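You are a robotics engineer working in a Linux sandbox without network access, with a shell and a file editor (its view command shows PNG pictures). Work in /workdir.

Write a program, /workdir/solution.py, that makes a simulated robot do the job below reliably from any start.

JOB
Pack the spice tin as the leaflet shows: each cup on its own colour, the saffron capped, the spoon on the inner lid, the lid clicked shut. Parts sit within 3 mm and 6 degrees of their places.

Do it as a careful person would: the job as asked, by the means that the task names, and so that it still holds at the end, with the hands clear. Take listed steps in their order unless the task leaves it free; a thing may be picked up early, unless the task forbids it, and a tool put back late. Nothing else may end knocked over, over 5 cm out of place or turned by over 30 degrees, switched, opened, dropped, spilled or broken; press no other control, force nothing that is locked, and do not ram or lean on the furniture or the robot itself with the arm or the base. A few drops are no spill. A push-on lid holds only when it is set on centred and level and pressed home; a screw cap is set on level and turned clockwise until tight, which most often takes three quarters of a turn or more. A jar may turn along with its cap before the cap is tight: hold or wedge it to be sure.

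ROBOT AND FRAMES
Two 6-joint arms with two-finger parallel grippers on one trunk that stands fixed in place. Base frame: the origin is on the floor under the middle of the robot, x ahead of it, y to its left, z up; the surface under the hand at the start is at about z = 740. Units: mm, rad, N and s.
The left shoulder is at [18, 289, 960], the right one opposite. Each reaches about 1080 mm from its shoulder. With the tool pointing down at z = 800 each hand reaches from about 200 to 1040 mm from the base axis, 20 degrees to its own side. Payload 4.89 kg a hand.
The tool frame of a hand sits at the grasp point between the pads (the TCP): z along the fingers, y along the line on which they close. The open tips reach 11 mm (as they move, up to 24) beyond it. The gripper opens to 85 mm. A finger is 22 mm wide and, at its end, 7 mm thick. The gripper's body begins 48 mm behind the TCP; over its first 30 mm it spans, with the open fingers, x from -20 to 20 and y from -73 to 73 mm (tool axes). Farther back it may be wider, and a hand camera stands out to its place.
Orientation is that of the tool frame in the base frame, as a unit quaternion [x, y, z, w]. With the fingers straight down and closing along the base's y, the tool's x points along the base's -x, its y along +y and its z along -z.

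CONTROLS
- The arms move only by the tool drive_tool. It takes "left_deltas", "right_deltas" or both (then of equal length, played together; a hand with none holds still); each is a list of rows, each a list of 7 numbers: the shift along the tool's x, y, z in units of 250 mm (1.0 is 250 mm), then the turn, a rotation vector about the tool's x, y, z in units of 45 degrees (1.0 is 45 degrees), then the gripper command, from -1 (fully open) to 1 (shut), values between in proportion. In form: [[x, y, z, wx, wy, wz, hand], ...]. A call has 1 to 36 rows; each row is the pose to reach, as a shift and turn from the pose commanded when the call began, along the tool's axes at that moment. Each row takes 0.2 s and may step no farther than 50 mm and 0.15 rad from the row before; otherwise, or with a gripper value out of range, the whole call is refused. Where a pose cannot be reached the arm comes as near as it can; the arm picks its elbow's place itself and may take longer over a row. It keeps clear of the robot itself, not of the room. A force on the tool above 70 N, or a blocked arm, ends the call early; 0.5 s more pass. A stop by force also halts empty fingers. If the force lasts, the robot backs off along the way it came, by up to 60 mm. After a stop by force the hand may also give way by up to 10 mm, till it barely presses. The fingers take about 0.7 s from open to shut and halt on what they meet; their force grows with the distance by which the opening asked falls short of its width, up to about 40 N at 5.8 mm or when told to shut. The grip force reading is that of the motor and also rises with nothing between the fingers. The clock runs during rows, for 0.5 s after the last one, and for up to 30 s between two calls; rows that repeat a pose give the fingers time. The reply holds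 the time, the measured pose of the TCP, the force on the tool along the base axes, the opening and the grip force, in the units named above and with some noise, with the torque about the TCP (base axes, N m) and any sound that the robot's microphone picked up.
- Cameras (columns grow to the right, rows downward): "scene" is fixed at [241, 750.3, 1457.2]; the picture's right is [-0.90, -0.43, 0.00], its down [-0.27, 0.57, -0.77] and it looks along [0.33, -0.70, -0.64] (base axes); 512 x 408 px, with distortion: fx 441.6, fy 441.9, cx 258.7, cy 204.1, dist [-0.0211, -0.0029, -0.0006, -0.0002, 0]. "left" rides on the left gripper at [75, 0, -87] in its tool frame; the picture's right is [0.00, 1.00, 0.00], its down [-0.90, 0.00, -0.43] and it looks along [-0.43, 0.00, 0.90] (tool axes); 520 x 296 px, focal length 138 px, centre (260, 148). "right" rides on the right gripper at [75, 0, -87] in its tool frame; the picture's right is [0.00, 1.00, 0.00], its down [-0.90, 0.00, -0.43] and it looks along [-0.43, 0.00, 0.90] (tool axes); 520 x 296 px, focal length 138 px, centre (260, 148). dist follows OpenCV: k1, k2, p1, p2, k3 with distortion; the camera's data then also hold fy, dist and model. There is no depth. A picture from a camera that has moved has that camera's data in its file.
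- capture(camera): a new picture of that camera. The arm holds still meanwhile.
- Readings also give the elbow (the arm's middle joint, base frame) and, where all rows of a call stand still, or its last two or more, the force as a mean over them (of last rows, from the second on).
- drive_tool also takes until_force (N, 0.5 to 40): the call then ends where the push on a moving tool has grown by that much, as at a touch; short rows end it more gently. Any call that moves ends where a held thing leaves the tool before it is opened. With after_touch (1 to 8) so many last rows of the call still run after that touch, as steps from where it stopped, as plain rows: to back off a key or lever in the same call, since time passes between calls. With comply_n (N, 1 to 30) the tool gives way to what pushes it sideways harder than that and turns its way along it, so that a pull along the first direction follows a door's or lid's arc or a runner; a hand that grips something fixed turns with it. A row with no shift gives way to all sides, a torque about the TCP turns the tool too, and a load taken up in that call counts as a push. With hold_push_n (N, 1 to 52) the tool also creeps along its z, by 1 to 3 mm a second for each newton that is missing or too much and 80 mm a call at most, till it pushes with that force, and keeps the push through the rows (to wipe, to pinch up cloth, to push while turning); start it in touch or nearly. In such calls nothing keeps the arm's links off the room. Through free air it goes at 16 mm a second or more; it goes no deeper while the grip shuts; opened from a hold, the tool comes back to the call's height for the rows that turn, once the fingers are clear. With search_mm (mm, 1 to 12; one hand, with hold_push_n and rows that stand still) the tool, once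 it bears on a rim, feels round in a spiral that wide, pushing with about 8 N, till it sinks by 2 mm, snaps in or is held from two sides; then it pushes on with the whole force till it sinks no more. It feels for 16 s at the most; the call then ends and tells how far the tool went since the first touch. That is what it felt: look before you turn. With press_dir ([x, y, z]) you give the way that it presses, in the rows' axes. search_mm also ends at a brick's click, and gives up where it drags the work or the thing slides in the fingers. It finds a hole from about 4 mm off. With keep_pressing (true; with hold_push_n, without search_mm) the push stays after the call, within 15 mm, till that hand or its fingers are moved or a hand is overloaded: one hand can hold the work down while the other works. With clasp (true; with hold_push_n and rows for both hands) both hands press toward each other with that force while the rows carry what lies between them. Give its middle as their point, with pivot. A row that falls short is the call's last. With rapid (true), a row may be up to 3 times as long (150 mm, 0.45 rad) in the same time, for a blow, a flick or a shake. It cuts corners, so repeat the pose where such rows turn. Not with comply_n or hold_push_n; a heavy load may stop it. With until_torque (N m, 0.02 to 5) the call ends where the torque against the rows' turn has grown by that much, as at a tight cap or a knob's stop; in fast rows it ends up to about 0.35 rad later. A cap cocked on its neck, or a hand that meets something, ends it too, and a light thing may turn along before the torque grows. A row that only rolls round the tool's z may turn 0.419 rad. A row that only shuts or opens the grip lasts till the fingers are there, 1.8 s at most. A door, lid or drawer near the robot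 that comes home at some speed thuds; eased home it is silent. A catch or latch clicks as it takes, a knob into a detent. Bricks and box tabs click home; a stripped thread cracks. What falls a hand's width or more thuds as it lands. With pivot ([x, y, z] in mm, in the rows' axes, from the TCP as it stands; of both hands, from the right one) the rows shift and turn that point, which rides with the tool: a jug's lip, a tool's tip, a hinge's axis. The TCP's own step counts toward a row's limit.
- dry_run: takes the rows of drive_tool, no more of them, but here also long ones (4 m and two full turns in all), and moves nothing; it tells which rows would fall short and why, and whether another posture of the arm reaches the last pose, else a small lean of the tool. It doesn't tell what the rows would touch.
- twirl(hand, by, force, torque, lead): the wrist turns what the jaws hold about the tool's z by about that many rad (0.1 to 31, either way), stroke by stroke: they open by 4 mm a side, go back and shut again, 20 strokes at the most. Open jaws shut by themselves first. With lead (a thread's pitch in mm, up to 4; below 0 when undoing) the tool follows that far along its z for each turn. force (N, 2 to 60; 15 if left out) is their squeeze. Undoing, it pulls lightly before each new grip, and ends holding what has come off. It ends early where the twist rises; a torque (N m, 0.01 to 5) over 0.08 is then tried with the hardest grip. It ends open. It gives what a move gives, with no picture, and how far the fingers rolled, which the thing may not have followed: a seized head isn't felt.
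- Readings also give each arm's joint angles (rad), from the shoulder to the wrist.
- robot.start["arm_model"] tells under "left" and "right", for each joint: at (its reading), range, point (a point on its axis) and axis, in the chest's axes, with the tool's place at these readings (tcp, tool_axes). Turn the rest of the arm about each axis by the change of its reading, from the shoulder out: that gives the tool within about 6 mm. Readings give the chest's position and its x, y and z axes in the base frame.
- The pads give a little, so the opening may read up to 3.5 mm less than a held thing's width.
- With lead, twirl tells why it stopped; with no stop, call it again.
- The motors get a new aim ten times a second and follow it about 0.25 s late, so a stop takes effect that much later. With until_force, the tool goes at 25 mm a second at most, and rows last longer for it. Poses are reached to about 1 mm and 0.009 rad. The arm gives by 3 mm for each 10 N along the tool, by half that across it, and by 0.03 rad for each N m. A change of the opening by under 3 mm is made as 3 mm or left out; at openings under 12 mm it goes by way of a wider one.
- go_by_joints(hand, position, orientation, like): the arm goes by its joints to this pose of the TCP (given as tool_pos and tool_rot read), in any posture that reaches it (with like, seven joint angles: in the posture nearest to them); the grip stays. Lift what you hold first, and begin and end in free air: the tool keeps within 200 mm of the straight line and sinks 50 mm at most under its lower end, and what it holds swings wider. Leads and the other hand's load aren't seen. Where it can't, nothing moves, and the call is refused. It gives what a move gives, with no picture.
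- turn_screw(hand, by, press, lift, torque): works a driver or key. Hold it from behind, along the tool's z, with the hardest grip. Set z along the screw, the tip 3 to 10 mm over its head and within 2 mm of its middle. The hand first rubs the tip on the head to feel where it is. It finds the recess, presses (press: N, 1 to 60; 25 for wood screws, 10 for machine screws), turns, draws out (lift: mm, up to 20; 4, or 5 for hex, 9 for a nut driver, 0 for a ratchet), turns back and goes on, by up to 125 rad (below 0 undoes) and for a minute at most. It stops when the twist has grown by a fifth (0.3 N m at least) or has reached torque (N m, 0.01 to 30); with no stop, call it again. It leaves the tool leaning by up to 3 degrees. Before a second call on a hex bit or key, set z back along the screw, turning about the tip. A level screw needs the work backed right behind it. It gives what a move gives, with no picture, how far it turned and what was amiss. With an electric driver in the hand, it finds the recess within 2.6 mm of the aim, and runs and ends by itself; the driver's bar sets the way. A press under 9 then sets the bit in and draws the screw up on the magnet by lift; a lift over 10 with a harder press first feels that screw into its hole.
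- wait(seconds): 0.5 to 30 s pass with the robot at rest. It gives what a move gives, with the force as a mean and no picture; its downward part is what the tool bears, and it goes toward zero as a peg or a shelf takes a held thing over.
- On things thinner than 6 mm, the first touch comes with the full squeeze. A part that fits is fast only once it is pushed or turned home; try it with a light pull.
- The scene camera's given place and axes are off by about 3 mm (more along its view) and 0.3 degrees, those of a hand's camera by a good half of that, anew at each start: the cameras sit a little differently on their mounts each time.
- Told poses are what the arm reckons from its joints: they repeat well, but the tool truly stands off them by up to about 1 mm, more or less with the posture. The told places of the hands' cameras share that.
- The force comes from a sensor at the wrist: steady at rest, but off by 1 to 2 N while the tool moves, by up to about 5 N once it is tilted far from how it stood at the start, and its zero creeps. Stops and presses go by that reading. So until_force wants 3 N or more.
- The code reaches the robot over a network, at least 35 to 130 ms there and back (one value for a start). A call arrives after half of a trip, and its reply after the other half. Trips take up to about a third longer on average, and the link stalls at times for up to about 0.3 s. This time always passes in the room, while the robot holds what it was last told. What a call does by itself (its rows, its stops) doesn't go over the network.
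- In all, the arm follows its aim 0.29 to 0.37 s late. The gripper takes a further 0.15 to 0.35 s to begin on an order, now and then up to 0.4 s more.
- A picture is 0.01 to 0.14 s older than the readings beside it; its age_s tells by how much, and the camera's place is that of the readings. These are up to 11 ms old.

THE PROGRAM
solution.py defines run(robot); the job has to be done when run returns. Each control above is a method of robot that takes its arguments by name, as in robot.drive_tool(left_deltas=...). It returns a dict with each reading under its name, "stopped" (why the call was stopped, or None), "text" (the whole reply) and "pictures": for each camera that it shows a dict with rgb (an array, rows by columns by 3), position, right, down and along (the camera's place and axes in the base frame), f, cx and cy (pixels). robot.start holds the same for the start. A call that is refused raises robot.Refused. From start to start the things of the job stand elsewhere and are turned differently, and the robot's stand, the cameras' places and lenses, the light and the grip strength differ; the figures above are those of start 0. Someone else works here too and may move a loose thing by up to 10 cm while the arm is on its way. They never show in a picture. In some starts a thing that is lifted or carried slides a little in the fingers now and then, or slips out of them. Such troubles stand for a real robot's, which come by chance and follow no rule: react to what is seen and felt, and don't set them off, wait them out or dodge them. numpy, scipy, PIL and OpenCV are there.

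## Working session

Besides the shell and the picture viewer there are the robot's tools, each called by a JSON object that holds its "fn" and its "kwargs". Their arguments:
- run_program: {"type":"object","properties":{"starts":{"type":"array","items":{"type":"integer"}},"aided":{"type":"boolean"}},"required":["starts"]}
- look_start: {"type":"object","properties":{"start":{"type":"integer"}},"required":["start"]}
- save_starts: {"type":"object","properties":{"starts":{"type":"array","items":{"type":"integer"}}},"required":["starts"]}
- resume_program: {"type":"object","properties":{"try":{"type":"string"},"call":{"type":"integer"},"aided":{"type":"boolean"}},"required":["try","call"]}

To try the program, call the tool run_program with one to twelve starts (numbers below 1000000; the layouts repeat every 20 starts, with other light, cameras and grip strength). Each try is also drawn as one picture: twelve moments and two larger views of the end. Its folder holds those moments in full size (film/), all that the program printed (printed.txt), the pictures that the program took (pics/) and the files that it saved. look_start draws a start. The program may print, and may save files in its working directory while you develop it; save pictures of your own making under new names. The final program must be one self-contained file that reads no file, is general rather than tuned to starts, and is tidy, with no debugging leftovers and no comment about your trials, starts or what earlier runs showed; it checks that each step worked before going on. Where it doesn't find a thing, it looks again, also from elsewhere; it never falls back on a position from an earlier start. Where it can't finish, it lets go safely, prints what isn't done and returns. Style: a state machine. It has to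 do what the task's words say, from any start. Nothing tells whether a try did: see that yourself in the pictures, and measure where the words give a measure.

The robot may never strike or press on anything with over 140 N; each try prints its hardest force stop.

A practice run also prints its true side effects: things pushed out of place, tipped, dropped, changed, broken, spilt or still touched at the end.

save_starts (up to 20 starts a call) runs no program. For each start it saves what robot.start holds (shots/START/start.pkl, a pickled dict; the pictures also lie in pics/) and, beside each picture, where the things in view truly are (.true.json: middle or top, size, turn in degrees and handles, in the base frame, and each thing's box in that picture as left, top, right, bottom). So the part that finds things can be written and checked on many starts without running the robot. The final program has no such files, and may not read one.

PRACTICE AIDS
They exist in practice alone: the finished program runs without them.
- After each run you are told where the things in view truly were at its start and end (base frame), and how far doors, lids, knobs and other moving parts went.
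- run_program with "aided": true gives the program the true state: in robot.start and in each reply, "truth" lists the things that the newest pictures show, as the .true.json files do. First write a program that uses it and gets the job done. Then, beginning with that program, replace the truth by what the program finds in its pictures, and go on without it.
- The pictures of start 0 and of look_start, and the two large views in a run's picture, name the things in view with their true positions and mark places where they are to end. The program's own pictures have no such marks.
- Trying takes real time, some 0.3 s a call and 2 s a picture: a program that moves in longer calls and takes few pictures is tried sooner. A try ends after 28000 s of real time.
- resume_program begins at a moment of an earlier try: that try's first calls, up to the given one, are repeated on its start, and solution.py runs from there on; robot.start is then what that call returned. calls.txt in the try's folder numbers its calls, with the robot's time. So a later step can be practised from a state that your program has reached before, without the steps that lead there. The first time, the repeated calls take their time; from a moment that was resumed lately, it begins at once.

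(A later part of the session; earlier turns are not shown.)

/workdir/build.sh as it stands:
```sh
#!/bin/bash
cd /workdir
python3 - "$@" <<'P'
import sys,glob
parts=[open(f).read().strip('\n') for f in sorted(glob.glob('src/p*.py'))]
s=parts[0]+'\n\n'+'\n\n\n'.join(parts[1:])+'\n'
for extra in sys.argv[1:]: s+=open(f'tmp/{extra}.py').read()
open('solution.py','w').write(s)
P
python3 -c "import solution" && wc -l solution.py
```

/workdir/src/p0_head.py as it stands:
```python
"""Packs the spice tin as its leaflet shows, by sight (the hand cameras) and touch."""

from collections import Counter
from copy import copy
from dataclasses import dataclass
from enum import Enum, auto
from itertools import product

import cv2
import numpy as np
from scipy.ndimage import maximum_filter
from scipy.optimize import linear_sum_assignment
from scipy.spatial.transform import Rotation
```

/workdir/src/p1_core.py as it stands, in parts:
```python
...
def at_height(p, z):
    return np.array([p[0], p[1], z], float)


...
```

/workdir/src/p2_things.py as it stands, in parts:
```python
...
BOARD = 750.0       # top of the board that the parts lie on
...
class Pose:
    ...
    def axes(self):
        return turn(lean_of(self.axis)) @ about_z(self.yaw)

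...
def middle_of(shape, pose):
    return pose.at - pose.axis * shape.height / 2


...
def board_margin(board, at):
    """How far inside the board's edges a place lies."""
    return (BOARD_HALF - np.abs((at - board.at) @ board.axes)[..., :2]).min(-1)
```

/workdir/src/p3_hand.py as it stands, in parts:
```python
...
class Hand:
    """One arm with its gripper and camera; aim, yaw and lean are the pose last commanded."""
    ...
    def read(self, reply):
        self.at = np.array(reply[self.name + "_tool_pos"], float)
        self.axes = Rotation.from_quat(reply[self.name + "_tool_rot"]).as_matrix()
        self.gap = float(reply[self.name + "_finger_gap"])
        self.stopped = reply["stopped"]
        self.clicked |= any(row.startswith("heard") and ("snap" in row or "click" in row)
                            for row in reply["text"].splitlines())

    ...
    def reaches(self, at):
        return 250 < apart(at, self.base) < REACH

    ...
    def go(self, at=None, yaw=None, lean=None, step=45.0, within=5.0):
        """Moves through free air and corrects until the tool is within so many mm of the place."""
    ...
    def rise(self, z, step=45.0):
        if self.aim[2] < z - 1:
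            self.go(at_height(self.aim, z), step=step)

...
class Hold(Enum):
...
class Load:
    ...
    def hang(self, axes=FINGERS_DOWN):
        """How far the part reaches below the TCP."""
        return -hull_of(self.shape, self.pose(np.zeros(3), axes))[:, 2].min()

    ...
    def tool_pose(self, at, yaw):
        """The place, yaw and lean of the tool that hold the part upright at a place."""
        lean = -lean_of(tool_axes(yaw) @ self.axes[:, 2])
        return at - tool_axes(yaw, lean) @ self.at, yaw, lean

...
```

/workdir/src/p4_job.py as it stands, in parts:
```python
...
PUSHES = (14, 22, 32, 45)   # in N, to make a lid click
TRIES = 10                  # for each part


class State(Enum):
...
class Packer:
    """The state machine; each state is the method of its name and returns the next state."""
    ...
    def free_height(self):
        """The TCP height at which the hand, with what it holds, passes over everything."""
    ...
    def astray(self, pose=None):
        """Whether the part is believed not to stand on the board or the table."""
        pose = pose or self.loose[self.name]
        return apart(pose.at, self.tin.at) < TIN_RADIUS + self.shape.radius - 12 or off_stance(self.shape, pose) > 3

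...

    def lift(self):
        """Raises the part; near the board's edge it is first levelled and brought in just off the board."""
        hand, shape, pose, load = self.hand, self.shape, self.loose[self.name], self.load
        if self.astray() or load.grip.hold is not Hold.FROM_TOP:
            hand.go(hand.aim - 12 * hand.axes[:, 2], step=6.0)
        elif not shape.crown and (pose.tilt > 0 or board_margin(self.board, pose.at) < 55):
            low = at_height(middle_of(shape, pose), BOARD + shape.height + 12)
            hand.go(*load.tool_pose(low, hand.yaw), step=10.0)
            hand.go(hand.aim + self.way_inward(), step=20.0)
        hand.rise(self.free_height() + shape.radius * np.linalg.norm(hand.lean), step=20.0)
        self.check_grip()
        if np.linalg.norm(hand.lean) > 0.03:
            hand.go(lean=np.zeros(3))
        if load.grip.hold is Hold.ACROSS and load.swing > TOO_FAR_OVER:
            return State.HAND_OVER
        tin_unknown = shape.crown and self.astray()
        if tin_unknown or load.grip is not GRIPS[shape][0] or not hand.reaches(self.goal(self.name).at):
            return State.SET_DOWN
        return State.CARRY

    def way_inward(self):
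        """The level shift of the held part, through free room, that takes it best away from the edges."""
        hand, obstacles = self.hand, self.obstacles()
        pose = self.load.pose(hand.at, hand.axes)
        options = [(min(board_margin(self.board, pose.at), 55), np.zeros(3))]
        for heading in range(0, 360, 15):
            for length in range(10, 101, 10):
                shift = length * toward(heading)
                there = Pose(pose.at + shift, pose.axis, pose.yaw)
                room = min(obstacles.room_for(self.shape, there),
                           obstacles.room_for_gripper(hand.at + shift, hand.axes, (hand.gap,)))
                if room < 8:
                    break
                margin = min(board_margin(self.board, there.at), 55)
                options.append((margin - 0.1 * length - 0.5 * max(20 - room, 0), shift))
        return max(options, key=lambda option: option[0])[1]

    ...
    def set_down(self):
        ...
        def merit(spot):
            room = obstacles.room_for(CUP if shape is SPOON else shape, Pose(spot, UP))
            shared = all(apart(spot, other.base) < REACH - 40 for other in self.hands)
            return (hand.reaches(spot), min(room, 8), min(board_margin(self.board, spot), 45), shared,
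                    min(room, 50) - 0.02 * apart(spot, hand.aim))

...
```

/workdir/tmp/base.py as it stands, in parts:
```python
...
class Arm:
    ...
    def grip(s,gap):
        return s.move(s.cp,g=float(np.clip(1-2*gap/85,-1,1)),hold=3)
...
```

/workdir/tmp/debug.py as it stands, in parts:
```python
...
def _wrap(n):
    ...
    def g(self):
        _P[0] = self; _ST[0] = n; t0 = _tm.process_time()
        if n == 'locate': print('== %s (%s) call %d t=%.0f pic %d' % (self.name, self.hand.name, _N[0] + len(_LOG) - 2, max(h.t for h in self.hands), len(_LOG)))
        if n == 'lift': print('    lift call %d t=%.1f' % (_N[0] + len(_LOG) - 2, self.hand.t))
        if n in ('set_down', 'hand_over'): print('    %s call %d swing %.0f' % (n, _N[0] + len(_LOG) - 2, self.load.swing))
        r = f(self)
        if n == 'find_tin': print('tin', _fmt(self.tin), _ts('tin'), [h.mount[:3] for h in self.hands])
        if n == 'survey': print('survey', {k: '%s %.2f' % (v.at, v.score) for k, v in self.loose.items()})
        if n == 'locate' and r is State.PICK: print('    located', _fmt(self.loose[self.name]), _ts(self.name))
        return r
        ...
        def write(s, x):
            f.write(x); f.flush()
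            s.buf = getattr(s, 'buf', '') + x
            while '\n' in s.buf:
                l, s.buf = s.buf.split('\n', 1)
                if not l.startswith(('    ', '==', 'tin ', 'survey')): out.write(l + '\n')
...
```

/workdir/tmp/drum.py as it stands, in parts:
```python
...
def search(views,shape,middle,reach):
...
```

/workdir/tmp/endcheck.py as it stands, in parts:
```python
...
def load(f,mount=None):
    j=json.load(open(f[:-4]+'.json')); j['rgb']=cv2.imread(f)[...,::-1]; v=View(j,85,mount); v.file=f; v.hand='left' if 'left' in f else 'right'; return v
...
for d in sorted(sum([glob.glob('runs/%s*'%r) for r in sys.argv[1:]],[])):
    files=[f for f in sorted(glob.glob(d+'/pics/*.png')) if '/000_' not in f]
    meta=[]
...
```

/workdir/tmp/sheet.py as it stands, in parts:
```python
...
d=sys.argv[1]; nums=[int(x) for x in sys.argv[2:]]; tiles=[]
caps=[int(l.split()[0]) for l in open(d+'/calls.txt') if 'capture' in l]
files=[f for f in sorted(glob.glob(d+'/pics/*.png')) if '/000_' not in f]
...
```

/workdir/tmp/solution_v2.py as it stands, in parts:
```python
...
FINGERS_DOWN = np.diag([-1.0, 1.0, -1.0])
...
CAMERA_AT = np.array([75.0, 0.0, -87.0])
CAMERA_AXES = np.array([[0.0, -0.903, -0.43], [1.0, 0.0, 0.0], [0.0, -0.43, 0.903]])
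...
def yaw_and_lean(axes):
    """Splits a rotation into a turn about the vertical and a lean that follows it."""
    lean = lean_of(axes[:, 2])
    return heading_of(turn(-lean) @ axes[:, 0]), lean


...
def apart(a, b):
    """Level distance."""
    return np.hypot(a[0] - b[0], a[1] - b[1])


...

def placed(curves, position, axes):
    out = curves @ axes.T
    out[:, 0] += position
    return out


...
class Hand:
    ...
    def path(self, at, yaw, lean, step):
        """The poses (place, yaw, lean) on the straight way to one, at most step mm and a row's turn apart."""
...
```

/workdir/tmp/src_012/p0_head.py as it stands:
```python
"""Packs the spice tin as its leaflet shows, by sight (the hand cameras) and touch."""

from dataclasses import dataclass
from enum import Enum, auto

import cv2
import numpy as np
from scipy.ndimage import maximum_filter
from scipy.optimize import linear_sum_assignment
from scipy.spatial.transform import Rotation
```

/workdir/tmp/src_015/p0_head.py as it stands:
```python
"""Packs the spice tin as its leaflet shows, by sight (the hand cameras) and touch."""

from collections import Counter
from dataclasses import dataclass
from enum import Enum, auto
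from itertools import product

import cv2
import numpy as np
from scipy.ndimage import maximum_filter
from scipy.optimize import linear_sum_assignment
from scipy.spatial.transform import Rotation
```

View /workdir/tmp/endcheck.png

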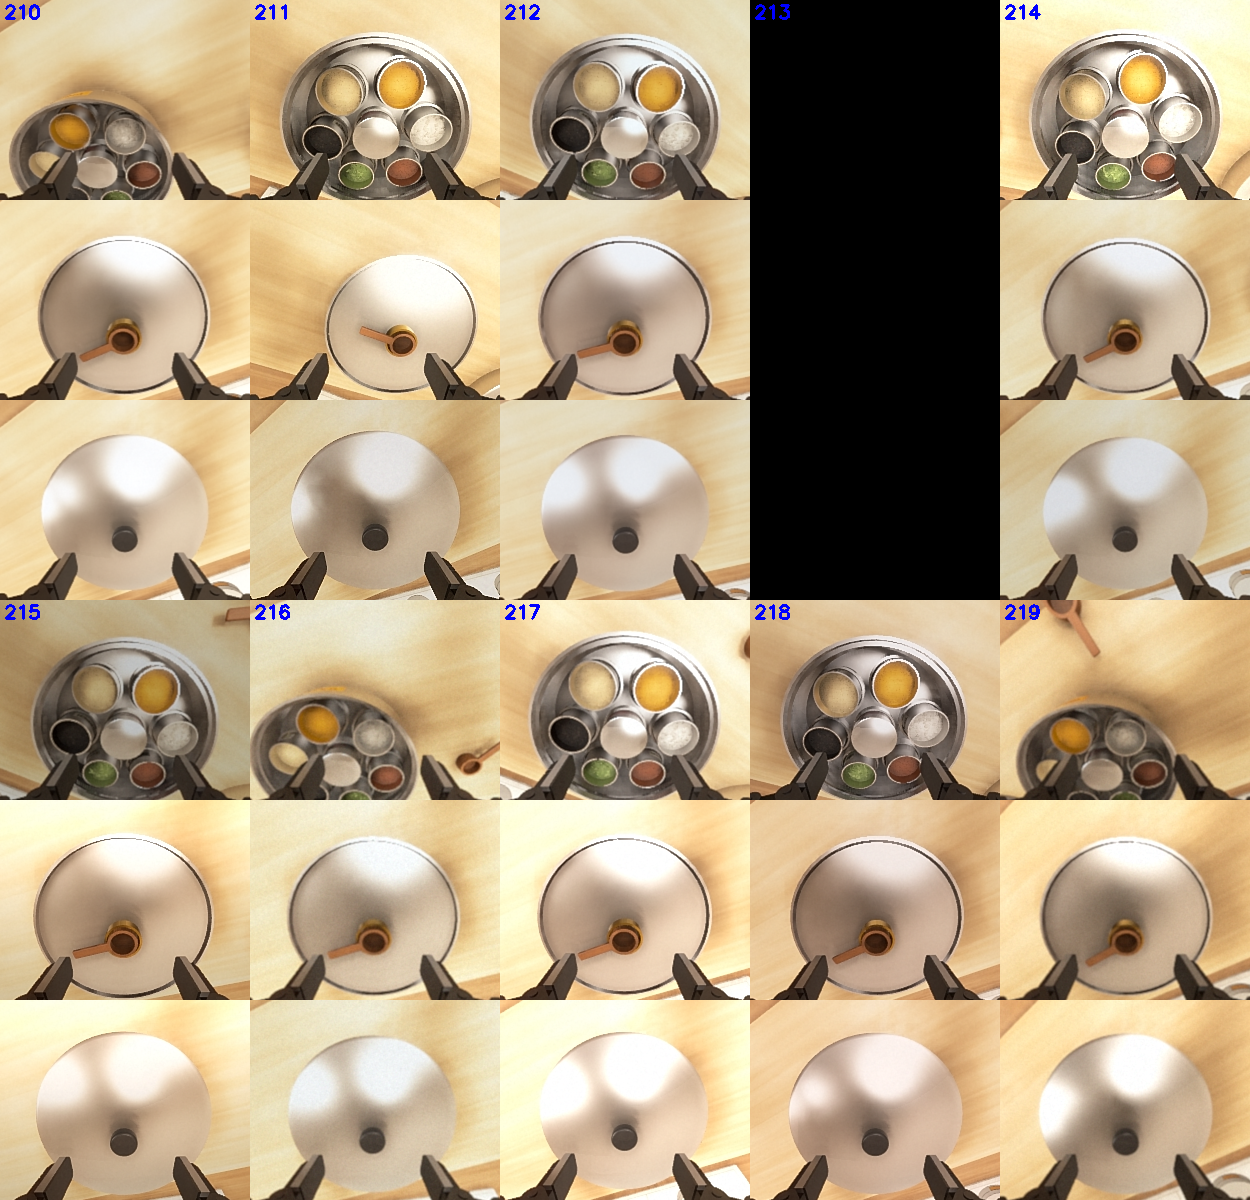

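```bash
cd /workdir && cat > tmp/pics.py <<'E'
import sys,glob,json,cv2,numpy as np
sys.path.insert(0,'tmp')
from solution_v2 import *
np.set_printoptions(precision=0,suppress=True)
d=sys.argv[1]; x,y=float(sys.argv[2]),float(sys.argv[3]); n=int(sys.argv[4]) if len(sys.argv)>4 else 9
caps=[(int(l.split()[0]),l.split()[1]) for l in open(d+'/calls.txt') if 'capture' in l]
files=[f for f in sorted(glob.glob(d+'/pics/*.png'),key=lambda f:int(f.split('/')[-1].split('_')[0])) if '/000_' not in f]
tiles=[]
for (c,t),f in zip(caps,files):
    j=json.load(open(f[:-4]+'.json')); ax=Rotation.from_matrix(np.array([j['right'],j['down'],j['along']]).T).as_matrix()@Rotation.from_matrix(CAMERA_AXES).as_matrix().T
    at=np.array(j['position'])-ax@CAMERA_AT
    if c>40 and apart(at,(x,y))<float(sys.argv[5] if len(sys.argv)>5 else 60) and len(tiles)<n:
        print(c,t,f.split('/')[-1],at,round(yaw_and_lean(ax@FINGERS_DOWN)[0]))
        im=cv2.imread(f)[:, 50:470].copy(); cv2.putText(im,'%s call %d'%(d[-3:],c),(4,18),0,0.6,(255,0,0),2); tiles.append(im)
while len(tiles)%3: tiles.append(0*tiles[0])
cv2.imwrite('tmp/sheet_%s.png'%d[-3:],np.vstack([np.hstack(tiles[i:i+3]) for i in range(0,len(tiles),3)]))
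E
python3 tmp/pics.py runs/031_start213 332 -233 9 110; python3 tmp/pics.py runs/031_start211 496 -253 9 110;  python3 tmp/pics.py runs/031_start216 820 -60 9 110
```

```text
255 460.5 295_right.png [ 334. -230.  836.] -99
257 464.6 297_right.png [ 334. -230.  836.] 11
259 468.7 299_right.png [ 334. -230.  836.] 121
267 474.1 307_right.png [ 334. -230.  837.] 0
272 482.8 312_right.png [ 333. -232.  775.] 0
280 494.9 321_right.png [ 327. -197.  907.] -90
282 498.3 323_right.png [ 292. -232.  907.] 0
284 501.8 325_right.png [ 327. -267.  907.] 90
286 504.9 327_right.png [ 361. -243.  907.] 161
115 202.6 140_right.png [ 498. -252.  835.] 115
117 206.6 142_right.png [ 497. -252.  835.] 5
119 211.0 145_right.png [ 498. -252.  835.] -105
121 215.4 147_right.png [ 496. -252.  836.] 0
137 242.2 165_right.png [ 528. -267.  835.] 154
139 245.0 167_right.png [ 496. -287.  835.] 90
141 248.5 170_right.png [ 462. -252.  835.] 0
143 251.9 172_right.png [ 497. -217.  835.] -90
149 266.0 179_right.png [ 572. -222.  837.] -80
76 139.2 095_right.png [819. -59. 836.] -94
78 143.2 098_right.png [819. -60. 836.] 16
80 147.2 100_right.png [820. -59. 836.] 126
83 153.3 104_right.png [820. -59. 835.] -1
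101 182.8 125_right.png [853. -68. 835.] 166
103 185.8 127_right.png [819. -95. 835.] 90
105 189.2 129_right.png [784. -60. 835.] 0
107 192.6 132_right.png [819. -24. 835.] -90
111 203.2 137_right.png [797. -79. 835.] -136
```

View /workdir/tmp/sheet_213.png

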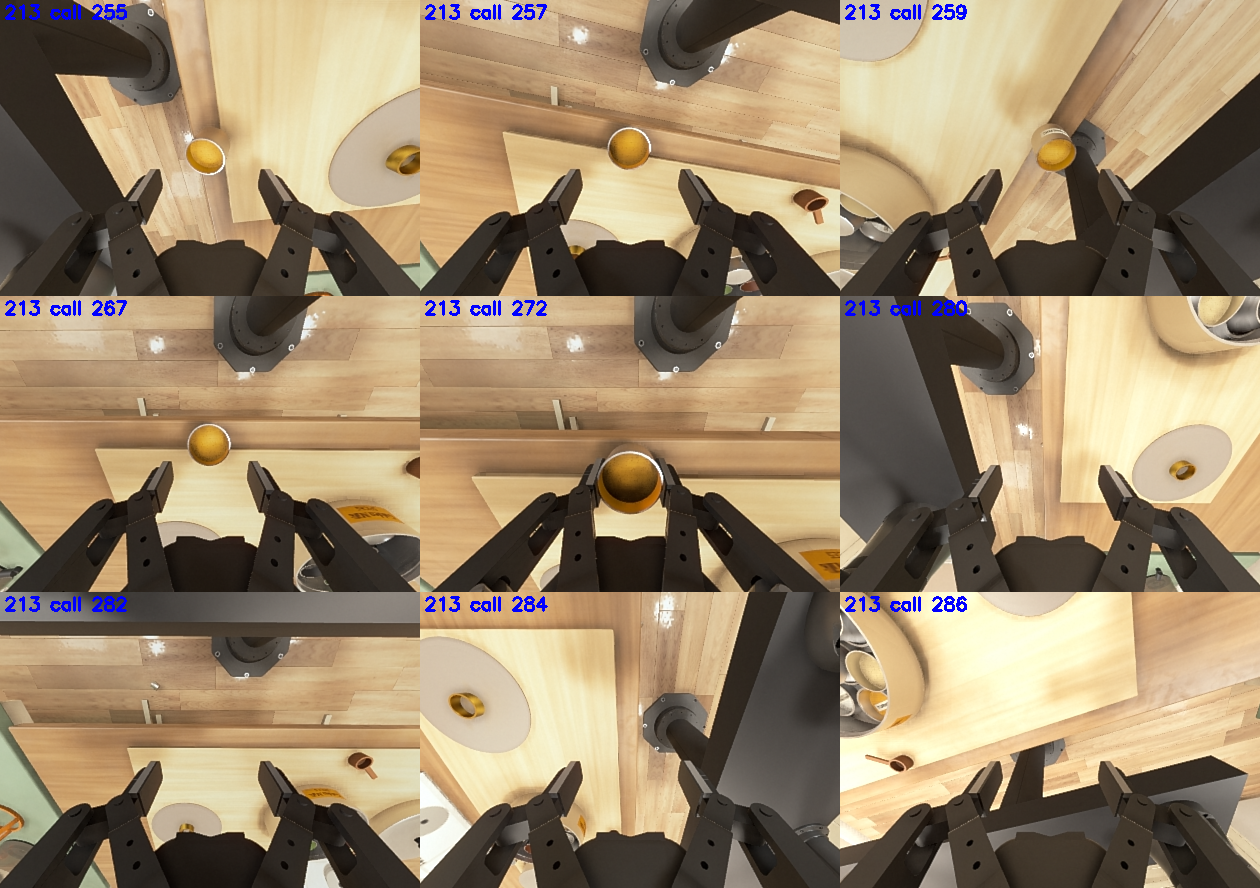

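View /workdir/tmp/sheet_211.png

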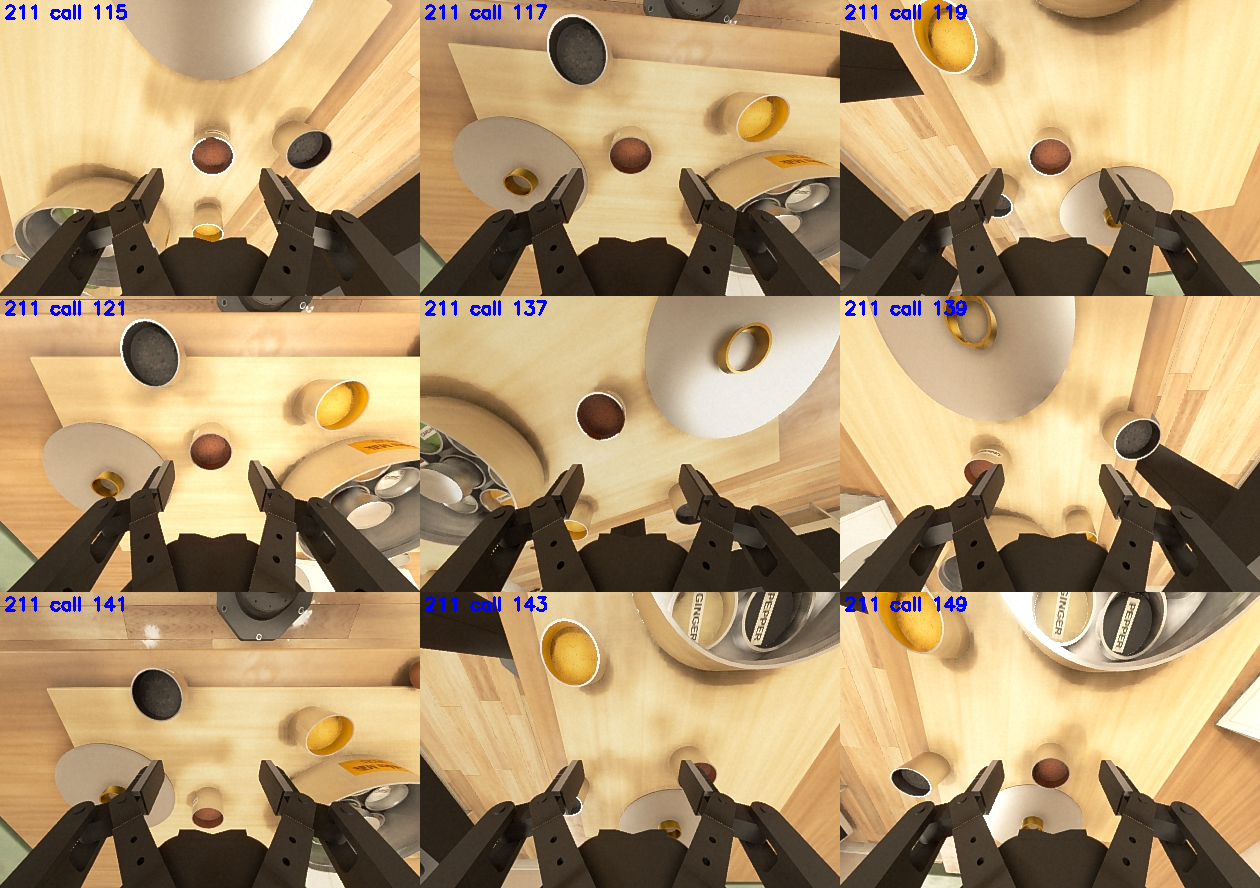

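```bash
cd /workdir && sed -n 266,281p runs/031_start213/calls.txt; cat > tmp/only.py <<'E'

_fin = Packer.recover
def _rc(self):
    print('RECOVER at', self.hand.at, self.hand.lean, 't', self.hand.t); return State.FINISH
Packer.recover = _rc
_dr = Hand.drive
def _dr2(self, poses, **o):
    r = _dr(self, poses, **o)
    if _ST[0] == 'lift' and _P[0].name == 'turmeric': print('    drive', len(poses), poses[-1][0], '->', self.at, np.degrees(self.lean), self.t)
    return r
Hand.drive = _dr2
E
./build.sh debug only
```

```text
266 474.0 s drive_tool
267 474.1 s capture
268 478.1 s drive_tool
269 479.3 s drive_tool
270 480.4 s drive_tool
271 482.7 s drive_tool
272 482.8 s capture
273 484.1 s drive_tool
274 485.6 s drive_tool
275 486.7 s drive_tool
276 487.9 s drive_tool
277 489.2 s drive_tool
278 491.4 s drive_tool
279 494.8 s drive_tool
280 494.9 s capture
281 498.2 s drive_tool
1906 solution.py
```

{"fn": "run_program", "kwargs": {"starts": [213], "aided": true}}

```text
start 213: the program ran to its end; ended at 686 s after 381 calls; force stops 0; side effects: none; picture: runs/032_start213/film.png
truly, at the start (base frame, mm): turmeric cup middle [332.0, -233.0, 766.0], turned 19.0 degrees; ginger cup middle [363.0, 178.0, 770.0], turned 45.0 degrees; pepper cup middle [450.0, -233.0, 770.0], turned -171.0 degrees; cardamom cup middle [358.0, 355.0, 770.0], turned 105.0 degrees; cinnamon cup middle [362.0, -36.0, 770.0], turned -133.0 degrees; sugar cup middle [670.0, 130.0, 770.0], turned -83.0 degrees; saffron cup middle [367.0, 274.0, 770.0], turned -161.0 degrees; flat inner lid middle [598.0, -294.0, 758.0], turned -90.0 degrees; spice spoon middle [385.0, 85.0, 760.0], turned 48.0 degrees; small cup lid middle [670.0, -110.0, 756.0], turned 90.0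 degrees; spice tin lid middle [590.0, 295.0, 779.0], turned 90.0 degrees; spice tin middle [540.0, 10.0, 779.0], turned -90.0 degrees; spice board middle [535.0, 10.0, 745.0], turned -90.0 degrees; spice tin leaflet middle [869.0, 73.0, 873.0], turned -86.0 degrees
truly, at the end (base frame, mm): turmeric cup middle [477.0, 11.0, 774.0], turned 17.0 degrees; ginger cup middle [509.0, -45.0, 774.0], turned 95.0 degrees; pepper cup middle [572.0, -44.0, 774.0], turned 124.0 degrees; cardamom cup middle [603.0, 11.0, 774.0], turned 96.0 degrees; cinnamon cup middle [572.0, 66.0, 774.0], turned -74.0 degrees; sugar cup middle [509.0, 67.0, 774.0], turned -143.0 degrees; saffron cup middle [540.0, 11.0, 774.0], turned -170.0 degrees; flat inner lid middle [598.0, -293.0, 758.0], turned -89.0 degrees; spice spoon middle [385.0, 85.0, 760.0], turned 48.0 degrees; small cup lid middle [540.0, 11.0, 790.0], turned 91.0 degrees; spice tin lid middle [590.0, 295.0, 779.0], turned 90.0 degrees; wiper cage middle [570.0, -800.0, 775.0], turned -90.0 degrees
inner lid: the right hand was stopped: stopped in row 5 (right hand): the held thing left the tool; the commanded pose is now the measured one
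RECOVER at [ 598.1 -293.6  853.1] [0. 0. 0.] t 679.5
Not done: inner lid, spoon, lid
```

```bash
cd /workdir && awk '/== turmeric/,0' runs/032_start213/debug.txt | cut -c1-220 | head -30; grep -h -B3 "left the tool" runs/02[1345]_*/debug.txt | grep -E "lift call|!" | cut -c1-150
```

```text
== turmeric (right) call 248 t=451 pic 71
    located [ 326.6 -232.3  785.1] tilt 18.8 yaw -0.0 sc 0.85 TRUE [ 332. -233.  766.] tilt 16 yaw 19.0 z [738.0, 793.0]
    could_go [ 326.2 -232.2  786.3] 90 [ -0.6 -18.8   0. ] False
    could_go [ 326.2 -232.2  786.3] -90 [ -0.6 -18.8   0. ] False
    could_go [ 326.2 -232.2  786.3] 30 [ -0.6 -18.8   0. ] False
    could_go [ 326.2 -232.2  786.3] -30 [ -0.6 -18.8   0. ] False
    could_go [ 326.2 -232.2  786.3] 140 [ -0.6 -18.8   0. ] False
    could_go [ 326.2 -232.2  786.3] -150 [ -0.6 -18.8   0. ] False
    grip ACROSS w 48 at [ 6.4 -0.1 -9.9] yaw -0 lean [-0.6  0.   0. ] open 68
    lift call 262 t=478.1
    drive 4 [ 333.  -232.1  786.6] -> [ 333.3 -232.6  787. ] [-0.6  0.   0. ] 479.8
    drive 5 [ 333.  -232.1  861.8] -> [ 332.7 -232.8  862.7] [-0.6  0.   0. ] 481.5
    set_down call 264 swing 19
    could_go [ 399.1 -229.4  778.4] 0 [ 0.  18.8 -0. ] True
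    ! call 267 [ 398.8 -229.2  778.8] F [0.5 0.3 0.2] Tq [-30.  40.  30.] gap 48.0 t 491.9 stopped in row 30 (right hand): the force on the tool changed by as mu []
== turmeric (right) call 276 t=508 pic 79
    fallen pic 79 (array([ 395.3, -228.9,  770. ]), 'tilt 0 sc 0.73') TRUE [ 395. -229.  770.] tilt 0 yaw 17.0 z [750.0, 790.0]
    located [ 395.1 -228.7  790. ] tilt 0.0 yaw 0.0 sc 0.92 TRUE [ 395. -229.  770.] tilt 0 yaw 17.0 z [750.0, 790.0]
    grip FROM_TOP w 48 at [0.  0.  1.3] yaw 0 lean [0. 0. 0.] open 68
    lift call 293 t=540.4
    drive 3 [ 395.6 -228.8  803.4] -> [ 396.5 -228.9  804. ] [-0. -0. -0.] 541.8
    drive 2 [ 405.6 -228.8  803.4] -> [ 406.3 -229.3  803.5] [-0. -0. -0.] 543.1
    drive 5 [ 405.6 -228.8  867.4] -> [ 406.5 -229.   867.9] [-0. -0. -0.] 544.8
    ! call 304 [477.9  10.7 795.3] F [-0.2  0.2  0.8] Tq [-40. -20.  20.] gap 48.0 t 558.6 stopped in row 13 (right hand): the force on the tool changed by as mu []
    fit [477.2  11.  795. ] tilt 2.4 yaw -90.1 sc 0.81 d [0.1 0.6 1. ] TRUE [477.  11. 774.] tilt 0 yaw 17.0 z [754.0, 794.0]
== sugar (left) call 315 t=580 pic 89
    located [671.1 129.7 790. ] tilt 0.0 yaw -0.0 sc 0.68 TRUE [670. 130. 770.] tilt 0 yaw -83.0 z [750.0, 790.0]
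    grip FROM_TOP w 48 at [0.  0.  1.3] yaw -0 lean [0. 0. 0.] open 68
    lift call 330 t=607.4
    ! call 339 [509.3  64.7 794.8] F [ 0.1 -0.1  0.9] Tq [-20. -10.  10.] gap 47.7 t 623.2 stopped in row 13 (left hand): the force on the tool changed by as muc []
    lift call 235 t=401.0
    ! call 239 [482.8 127.5 862.5] F [ 0.7 -0.4 -0.6] Tq [ 40. 130.   0.] gap 31.7 t 408.0 stopped in row 11 (left hand): the held thing left the tool
    lift call 268 t=469.7
    ! call 270 [394.9 208.9 856.1] F [ 0.3 -0.5 -0.2] Tq [90. 50.  0.] gap 0.0 t 472.6 stopped in row 5 (left hand): the held thing left the tool; the
    lift call 340 t=608.0
    ! call 342 [566.2 -49.6 863.9] F [0.4 0.4 1.4] Tq [-60.  40.  20.] gap 3.6 t 611.1 stopped in row 4 (right hand): the held thing left the tool; th
    lift call 524 t=905.4
    ! call 527 [666.2 189.2 863.3] F [ 0.4 -0.7 -0.8] Tq [110.  60. -10.] gap 36.7 t 909.1 stopped in row 4 (left hand): the held thing left the tool;
    lift call 55 t=102.1
    ! call 59 [609.2  98.7 867.3] F [-0.1  0.2 -0.3] Tq [-40.   0.   0.] gap 36.7 t 108.0 stopped in row 4 (right hand): the held thing left the tool;
    lift call 438 t=772.9
    ! call 439 [770.8 340.3 892.1] F [-0.1  0.1 -0.8] Tq [-10.  10. -20.] gap 0.0 t 774.4 stopped in row 5 (left hand): the held thing left the tool; 
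    lift call 382 t=677.6
    ! call 385 [371.  -42.5 870.9] F [-0.6 -0.8 -1.4] Tq [ 140. -100.  -50.] gap 0.0 t 681.6 stopped in row 5 (left hand): the held thing left the too
    lift call 217 t=386.3
    ! call 219 [409.1 278.  802.9] F [-0.1 -0.3  0.1] Tq [ 10. -30.  10.] gap 36.7 t 389.4 stopped in row 3 (left hand): the held thing left the tool;
    lift call 451 t=822.0
    ! call 452 [598.6 438.  892.8] F [ 0.2  0.2 -1. ] Tq [-40.  80. -20.] gap 0.0 t 823.7 stopped in row 5 (left hand): the held thing left the tool; 
    lift call 267 t=459.6
    ! call 270 [ 412.  -194.   867.9] F [0.4 1.2 0.4] Tq [-200.   50.  -10.] gap 36.7 t 464.1 stopped in row 5 (right hand): the held thing left the t
    lift call 52 t=98.4
    ! call 57 [541.3 110.1 818.1] F [ 0.4 -1.   1.1] Tq [130.  60.   0.] gap 15.3 t 108.3 stopped in row 11 (left hand): the held thing left the tool;
    lift call 54 t=99.7
    ! call 58 [602.9 209.3 867.5] F [-0.2  0.7  0. ] Tq [-120.  -30.   20.] gap 23.7 t 106.5 stopped in row 5 (left hand): the held thing left the too
```

```bash
cd /workdir && python3 - <<'E'
import glob,re,numpy as np
for d in sorted(glob.glob('runs/0*')):
    try: L=open(d+'/debug.txt').read().splitlines()
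    except OSError: continue
    name=None
    for i,l in enumerate(L):
        if l.startswith('=='): name=l[3:].split(' (')[0]
        if '!' in l and 'left the tool' in l:
            at=np.array(re.search(r'\[(.*?)\]',l)[1].split(),float)
            for m in L[i+1:i+25]:
                t=re.search(r'TRUE \[(.*?)\] tilt (\d+)',m)
                if t and 'tin(' not in m:
                    c=np.array(t[1].split(),float); print(d[5:],name,at,'->',c,'tilt',t[2],'moved %.0f'%np.hypot(*(c-at)[:2]), m.strip()[:10]); break
E
```

```text
010_start7 inner lid [ 665.1 -342.6  850. ] -> [ 663. -343.  758.] tilt 0 moved 2 located [ 
011_start14 ginger [591.7  47.9 863.9] -> [595.  49. 770.] tilt 0 moved 3 located [5
011_start14 turmeric [660.6 -96.3 863.7] -> [ 604. -143.  770.] tilt 0 moved 73 located [ 
015_start47 saffron [457.4 309.4 864. ] -> [439. 313. 770.] tilt 0 moved 19 fallen pic
015_start47 cap [622.9 -67.3 848.2] -> [ 702. -140.  756.] tilt 180 moved 107 fallen pic
015_start49 inner lid [569.5 -66.4 850.4] -> [ 583. -135.  758.] tilt 0 moved 70 fallen pic
015_start49 lid [572.5 307.4 901.3] -> [587. 367. 779.] tilt 0 moved 61 fallen pic
015_start58 pepper [719.5 -95.5 864.2] -> [ 689. -101.  792.] tilt 84 moved 31 fallen pic
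017_start60 cinnamon [ 676.6 -210.5  865. ] -> [560. 355. 770.] tilt 0 moved 577 located [5
017_start60 cardamom [712.8 144.  862.5] -> [ 519. -396.  770.] tilt 0 moved 574 located [ 
021_start104 ginger [482.8 127.5 862.5] -> [394. 209. 774.] tilt 90 moved 121 fallen pic
021_start104 ginger [394.9 208.9 856.1] -> [395. 208. 774.] tilt 90 moved 1 fallen pic
021_start104 ginger [566.2 -49.6 863.9] -> [596. -82. 770.] tilt 0 moved 44 fallen pic
021_start104 sugar [666.2 189.2 863.3] -> [667. 179. 770.] tilt 0 moved 10 fallen pic
023_start123 saffron [609.2  98.7 867.3] -> [573. 163. 770.] tilt 0 moved 74 fallen pic
023_start123 lid [770.8 340.3 892.1] -> [770. 340. 779.] tilt 0 moved 1 fallen lid
023_start124 spoon [371.  -42.5 870.9] -> [388.9 -41.7 760. ] tilt 0 moved 18 fallen pic
023_start129 ginger [409.1 278.  802.9] -> [374. 278. 770.] tilt 0 moved 35 fallen pic
023_start129 lid [598.6 438.  892.8] -> [597. 442. 779.] tilt 0 moved 4 fallen lid
024_start104 turmeric [ 412.  -194.   867.9] -> [ 419. -204.  770.] tilt 0 moved 12 fallen pic
024_start129 saffron [541.3 110.1 818.1] -> [540. 109. 774.] tilt 0 moved 2 fallen pic
025_start101 saffron [602.9 209.3 867.5] -> [594. 257. 770.] tilt 0 moved 49 fallen pic
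```

```bash
cd /workdir && python3 - <<'E'
p='src/p4_job.py'; s=open(p).read()
old=s[s.index("    def lift(self):"):s.index("        hand.rise(self.free_height() + shape.radius")]
new='''    def lift(self):
        """Raises the part; near the board's edge it is first brought in just off the board."""
        hand, shape, pose, load = self.hand, self.shape, self.loose[self.name], self.load
        near_edge = not shape.crown and board_margin(self.board, pose.at) < SAFE_MARGIN
        if self.astray() or load.grip.hold is not Hold.FROM_TOP:
            hand.go(hand.aim - 12 * hand.axes[:, 2], step=6.0)
        elif near_edge or (pose.tilt > 0 and not shape.crown):
            low = at_height(middle_of(shape, pose), BOARD + shape.height + 12)
            hand.go(*load.tool_pose(low, hand.yaw), step=10.0)
        if near_edge:
            hand.rise(BOARD + 10 + load.hang(hand.axes), step=10.0)
            hand.go(hand.aim + self.way_inward(), step=20.0)
'''
s=s.replace(old,new)
s=s.replace("options = [(min(board_margin(self.board, pose.at), 55), np.zeros(3))]","options = [(min(board_margin(self.board, pose.at), SAFE_MARGIN), np.zeros(3))]")
s=s.replace("margin = min(board_margin(self.board, there.at), 55)","margin = min(board_margin(self.board, there.at), SAFE_MARGIN)")
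s=s.replace("return (hand.reaches(spot), min(room, 8), min(board_margin(self.board, spot), 45), shared,\n                    min(room, 50)","return (hand.reaches(spot), min(room, 8), min(board_margin(self.board, spot), 45), shared,\n                    min(room, 50)")
s=s.replace("TRIES = 10                  # for each part\n","SAFE_MARGIN = 65.0          # from the board's edge, for lifting a small part high\nTRIES = 10                  # for each part\n")
open(p,'w').write(s)
E
cat > tmp/liftlog.py <<'E'

_wi = Packer.way_inward
def _wi2(self):
    s = _wi(self); p = self.load.pose(self.hand.at, self.hand.axes)
    print('    inward', self.load.grip.hold.name, 'from', p.at, 'margin %.0f -> %.0f' % (board_margin(self.board, p.at), board_margin(self.board, p.at + s)), 'shift', s[:2], 'foot z %.1f' % (self.hand.at[2] - self.load.hang(self.hand.axes)))
    return s
Packer.way_inward = _wi2
E
./build.sh debug liftlog
```

```text
1906 solution.py
```

{"fn": "run_program", "kwargs": {"starts": [213,219,204,200], "aided": true}}

```text
start 213: the program ran to its end; ended at 847 s after 470 calls; force stops 0; side effects: none; picture: runs/033_start213/film.png
truly, at the start (base frame, mm): turmeric cup middle [332.0, -233.0, 766.0], turned 19.0 degrees; ginger cup middle [363.0, 178.0, 770.0], turned 45.0 degrees; pepper cup middle [450.0, -233.0, 770.0], turned -171.0 degrees; cardamom cup middle [358.0, 355.0, 770.0], turned 105.0 degrees; cinnamon cup middle [362.0, -36.0, 770.0], turned -133.0 degrees; sugar cup middle [670.0, 130.0, 770.0], turned -83.0 degrees; saffron cup middle [367.0, 274.0, 770.0], turned -161.0 degrees; flat inner lid middle [598.0, -294.0, 758.0], turned -90.0 degrees; spice spoon middle [385.0, 85.0, 760.0], turned 48.0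 degrees; small cup lid middle [670.0, -110.0, 756.0], turned 90.0 degrees; spice tin lid middle [590.0, 295.0, 779.0], turned 90.0 degrees; spice tin middle [540.0, 10.0, 779.0], turned -90.0 degrees; spice board middle [535.0, 10.0, 745.0], turned -90.0 degrees; spice tin leaflet middle [869.0, 73.0, 873.0], turned -86.0 degrees
truly, at the end (base frame, mm): spice tin lid middle [540.0, 10.0, 825.0], turned 87.0 degrees; wiper cage middle [570.0, -800.0, 775.0], turned -90.0 degrees
The tin is packed and shut.

start 219: the program ran to its end; ended at 802 s after 440 calls; force stops 0; side effects: none; picture: runs/033_start219/film.png
truly, at the start (base frame, mm): turmeric cup middle [390.0, -125.0, 770.0], turned 129.0 degrees; ginger cup middle [479.0, 181.0, 770.0], turned 51.0 degrees; pepper cup middle [354.0, 115.0, 770.0], turned -141.0 degrees; cardamom cup middle [353.0, 362.0, 770.0], turned -136.0 degrees; cinnamon cup middle [332.0, -208.0, 766.0], turned 125.0 degrees; sugar cup middle [670.0, 146.0, 770.0], turned 15.0 degrees; saffron cup middle [460.0, 300.0, 770.0], turned -2.0 degrees; flat inner lid middle [595.0, -315.0, 758.0], turned -90.0 degrees; spice spoon middle [381.0, 30.0, 760.0], turned 4.0 degrees; small cup lid middle [497.0, -457.0, 755.0], turned 78.0 degrees; spice tin lid middle [614.0, 337.0, 779.0], turned -88.0 degrees; spice tin middle [540.0, -40.0, 779.0], turned -90.0 degrees; spice board middle [535.0, -40.0, 745.0], turned -90.0 degrees; spice tin leaflet middle [849.0, -41.0, 873.0], turned -91.0 degrees
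truly, at the end (base frame, mm): spice tin lid middle [540.0, -40.0, 825.0], turned -86.0 degrees
The tin is packed and shut.

start 204: the program ran to its end; ended at 776 s after 433 calls; force stops 0; side effects: none; picture: runs/033_start204/film.png
truly, at the start (base frame, mm): turmeric cup middle [380.0, -194.0, 770.0], turned -24.0 degrees; ginger cup middle [401.0, 463.0, 770.0], turned -143.0 degrees; pepper cup middle [354.0, 17.0, 770.0], turned -106.0 degrees; cardamom cup middle [359.0, 373.0, 770.0], turned -147.0 degrees; cinnamon cup middle [477.0, -230.0, 770.0], turned 44.0 degrees; sugar cup middle [670.0, 180.0, 770.0], turned -83.0 degrees; saffron cup middle [334.0, 95.0, 766.0], turned -33.0 degrees; flat inner lid middle [631.0, -276.0, 758.0], turned 95.0 degrees; spice spoon middle [375.0, -44.0, 760.0], turned 177.0 degrees; small cup lid middle [670.0, -60.0, 756.0], turned 90.0 degrees; spice tin lid middle [593.0, 412.0, 779.0], turned 35.0 degrees; spice tin middle [540.0, 60.0, 779.0], turned -90.0 degrees; spice board middle [535.0, 60.0, 745.0], turned -90.0 degrees; spice tin leaflet middle [863.0, 98.0, 873.0], turned -94.0 degrees
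truly, at the end (base frame, mm): spice tin lid middle [540.0, 60.0, 825.0], turned 37.0 degrees; wiper cage middle [570.0, -750.0, 775.0], turned -90.0 degrees
The tin is packed and shut.

start 200: the program ran to its end; ended at 788 s after 440 calls; force stops 0; side effects: none; picture: runs/033_start200/film.png
truly, at the start (base frame, mm): turmeric cup middle [482.0, -313.0, 766.0], turned -79.0 degrees; ginger cup middle [535.0, 274.0, 770.0], turned -98.0 degrees; pepper cup middle [519.0, -396.0, 770.0], turned 22.0 degrees; cardamom cup middle [560.0, 355.0, 770.0], turned -89.0 degrees; cinnamon cup middle [639.0, -415.0, 766.0], turned 12.0 degrees; sugar cup middle [835.0, 158.0, 770.0], turned 69.0 degrees; saffron cup middle [486.0, 383.0, 766.0], turned -1.0 degrees; flat inner lid middle [745.0, -265.0, 758.0], turned -90.0 degrees; spice spoon middle [527.0, -56.0, 760.0], turned 31.0 degrees; small cup lid middle [511.0, 28.0, 756.0], turned -109.0 degrees; spice tin lid middle [741.0, 349.0, 779.0], turned -67.0 degrees; spice tin middle [690.0, 10.0, 779.0], turned -90.0 degrees; spice board middle [685.0, 10.0, 745.0], turned -90.0 degrees
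truly, at the end (base frame, mm): spice tin lid middle [690.0, 10.0, 825.0], turned -65.0 degrees
The tin is packed and shut.
```

```bash
cd /workdir && python3 tmp/judge.py 033; grep -h inward runs/033_*/debug.txt
```

```text
033_start200 cups 1.6 z/tilt [(774.0, 0)] cap 1.0 z 790.0 inner 1.4 z 808.0 spoon 1.4 z 813.0 yaw +0 tilt 0 lid z 825.0 tilt 0 tinyaw -90.0
033_start204 cups 1.6 z/tilt [(774.0, 0)] cap 1.0 z 790.0 inner 0.0 z 808.0 spoon 1.0 z 813.0 yaw +0 tilt 0 lid z 825.0 tilt 0 tinyaw -90.0
033_start213 cups 1.4 z/tilt [(774.0, 0)] cap 1.4 z 790.0 inner 0.0 z 808.0 spoon 2.2 z 813.0 yaw +0 tilt 0 lid z 825.0 tilt 0 tinyaw -90.0
033_start219 cups 1.1 z/tilt [(774.0, 0)] cap 1.0 z 790.0 inner 0.0 z 808.0 spoon 0.0 z 813.0 yaw +0 tilt 0 lid z 825.0 tilt 0 tinyaw -90.0
    inward FROM_TOP from [484.8 382.1 802. ] margin -15 -> 18 shift [34.6 20. ] foot z 762.0
    inward FROM_TOP from [509.6  27.7 774. ] margin 9 -> 66 shift [56.6 56.6] foot z 761.3
    inward FROM_TOP from [ 638.9 -414.6  802.2] margin -15 -> 72 shift [-23.3  86.9] foot z 762.2
    inward FROM_TOP from [559.  354.3 802.3] margin 59 -> 66 shift [10.  0.] foot z 762.2
    inward FROM_TOP from [ 518.8 -396.3  801.5] margin 3 -> 67 shift [63.6 63.6] foot z 761.5
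    inward FROM_TOP from [533.9 273.9 801.8] margin 34 -> 74 shift [40.  0.] foot z 761.7
    inward FROM_TOP from [ 482.7 -312.7  802.1] margin -18 -> 72 shift [90.  0.] foot z 762.0
    inward FROM_TOP from [834.5 157.7 802.3] margin 36 -> 66 shift [-30.   0.] foot z 762.1
    inward FROM_TOP from [509.8 -65.9 781.7] margin 10 -> 66 shift [ 56.6 -56.6] foot z 762.1
    inward FROM_TOP from [333.9  95.9 802.1] margin -17 -> 70 shift [86.6 50. ] foot z 762.0
    inward FROM_TOP from [670.4 -58.8 774.3] margin 51 -> 68 shift [-17.3  10. ] foot z 761.7
    inward FROM_TOP from [359.7 373.6 801.4] margin 9 -> 69 shift [60.  0.] foot z 761.3
    inward FROM_TOP from [353.9  18.3 801.9] margin 3 -> 53 shift [50.  0.] foot z 761.8
    inward FROM_TOP from [401.9 463.7 801.8] margin 8 -> 66 shift [ 15.5 -58. ] foot z 761.8
    inward FROM_TOP from [ 381.  -193.5  802.9] margin 30 -> 70 shift [40.  0.] foot z 762.8
    inward FROM_TOP from [669.5 180.5 801.9] margin 51 -> 65 shift [-14.1  14.1] foot z 761.8
    inward FROM_TOP from [395.7 -44.2 781.4] margin 45 -> 65 shift [20.  0.] foot z 761.9
    inward FROM_TOP from [367.5 273.9 801.6] margin 15 -> 65 shift [50.  0.] foot z 761.5
    inward FROM_TOP from [ 670.6 -110.   774.9] margin 50 -> 68 shift [-17.3  10. ] foot z 762.3
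    inward FROM_TOP from [363.1 -36.6 801.8] margin 12 -> 64 shift [ 52. -30.] foot z 761.7
    inward FROM_TOP from [358.8 354.9 801.5] margin 6 -> 66 shift [60.  0.] foot z 761.4
    inward FROM_TOP from [364.  177.6 801.7] margin 12 -> 72 shift [60.  0.] foot z 761.6
    inward ACROSS from [ 326.9 -231.9  805.9] margin -24 -> 66 shift [90.  0.] foot z 760.3
    inward FROM_TOP from [670.3 129.9 801.5] margin 52 -> 66 shift [-14.1  14.1] foot z 761.4
    inward FROM_TOP from [373.   70.9 780.9] margin 21 -> 65 shift [43.3 25. ] foot z 761.3
    inward FROM_TOP from [ 496.9 -456.4  774.6] margin -6 -> 71 shift [-45.   77.9] foot z 762.0
    inward FROM_TOP from [ 331.1 -207.4  802.1] margin -19 -> 71 shift [90.  0.] foot z 762.0
    inward FROM_TOP from [352.4 363.2 801.6] margin 2 -> 65 shift [ 63.6 -63.6] foot z 761.5
    inward FROM_TOP from [353.5 115.1 801.8] margin 3 -> 73 shift [70.  0.] foot z 761.6
    inward FROM_TOP from [669.6 146.5 802.4] margin 51 -> 65 shift [-14.1  14.1] foot z 762.4
    inward FROM_TOP from [361.2  29.1 781.4] margin 11 -> 67 shift [56.6 56.6] foot z 761.8
```

```bash
cd /workdir && python3 - <<'E'
p='src/p0_head.py'; s=open(p).read()
s=s.replace('''"""Packs the spice tin as its leaflet shows, by sight (the hand cameras) and touch."""''','''"""Packs the spice tin as its leaflet shows, by sight (the hand cameras) and touch.

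Each part in turn is measured from several sides, gripped, lowered into its place by touch and
checked there by sight; the cap and the lid are pressed until they click. A part that has been
moved or has fallen is looked for again and, if need be, stood upright with the other hand's help.
"""''')
open(p,'w').write(s)
E
./build.sh && cp solution.py tmp/solution_v3.py; awk 'length>120{print FILENAME": "FNR": "length}' solution.py; grep -nE "open\(|pickle|truth|DEBUG|start [0-9]" solution.py
```

```text
1802 solution.py
```

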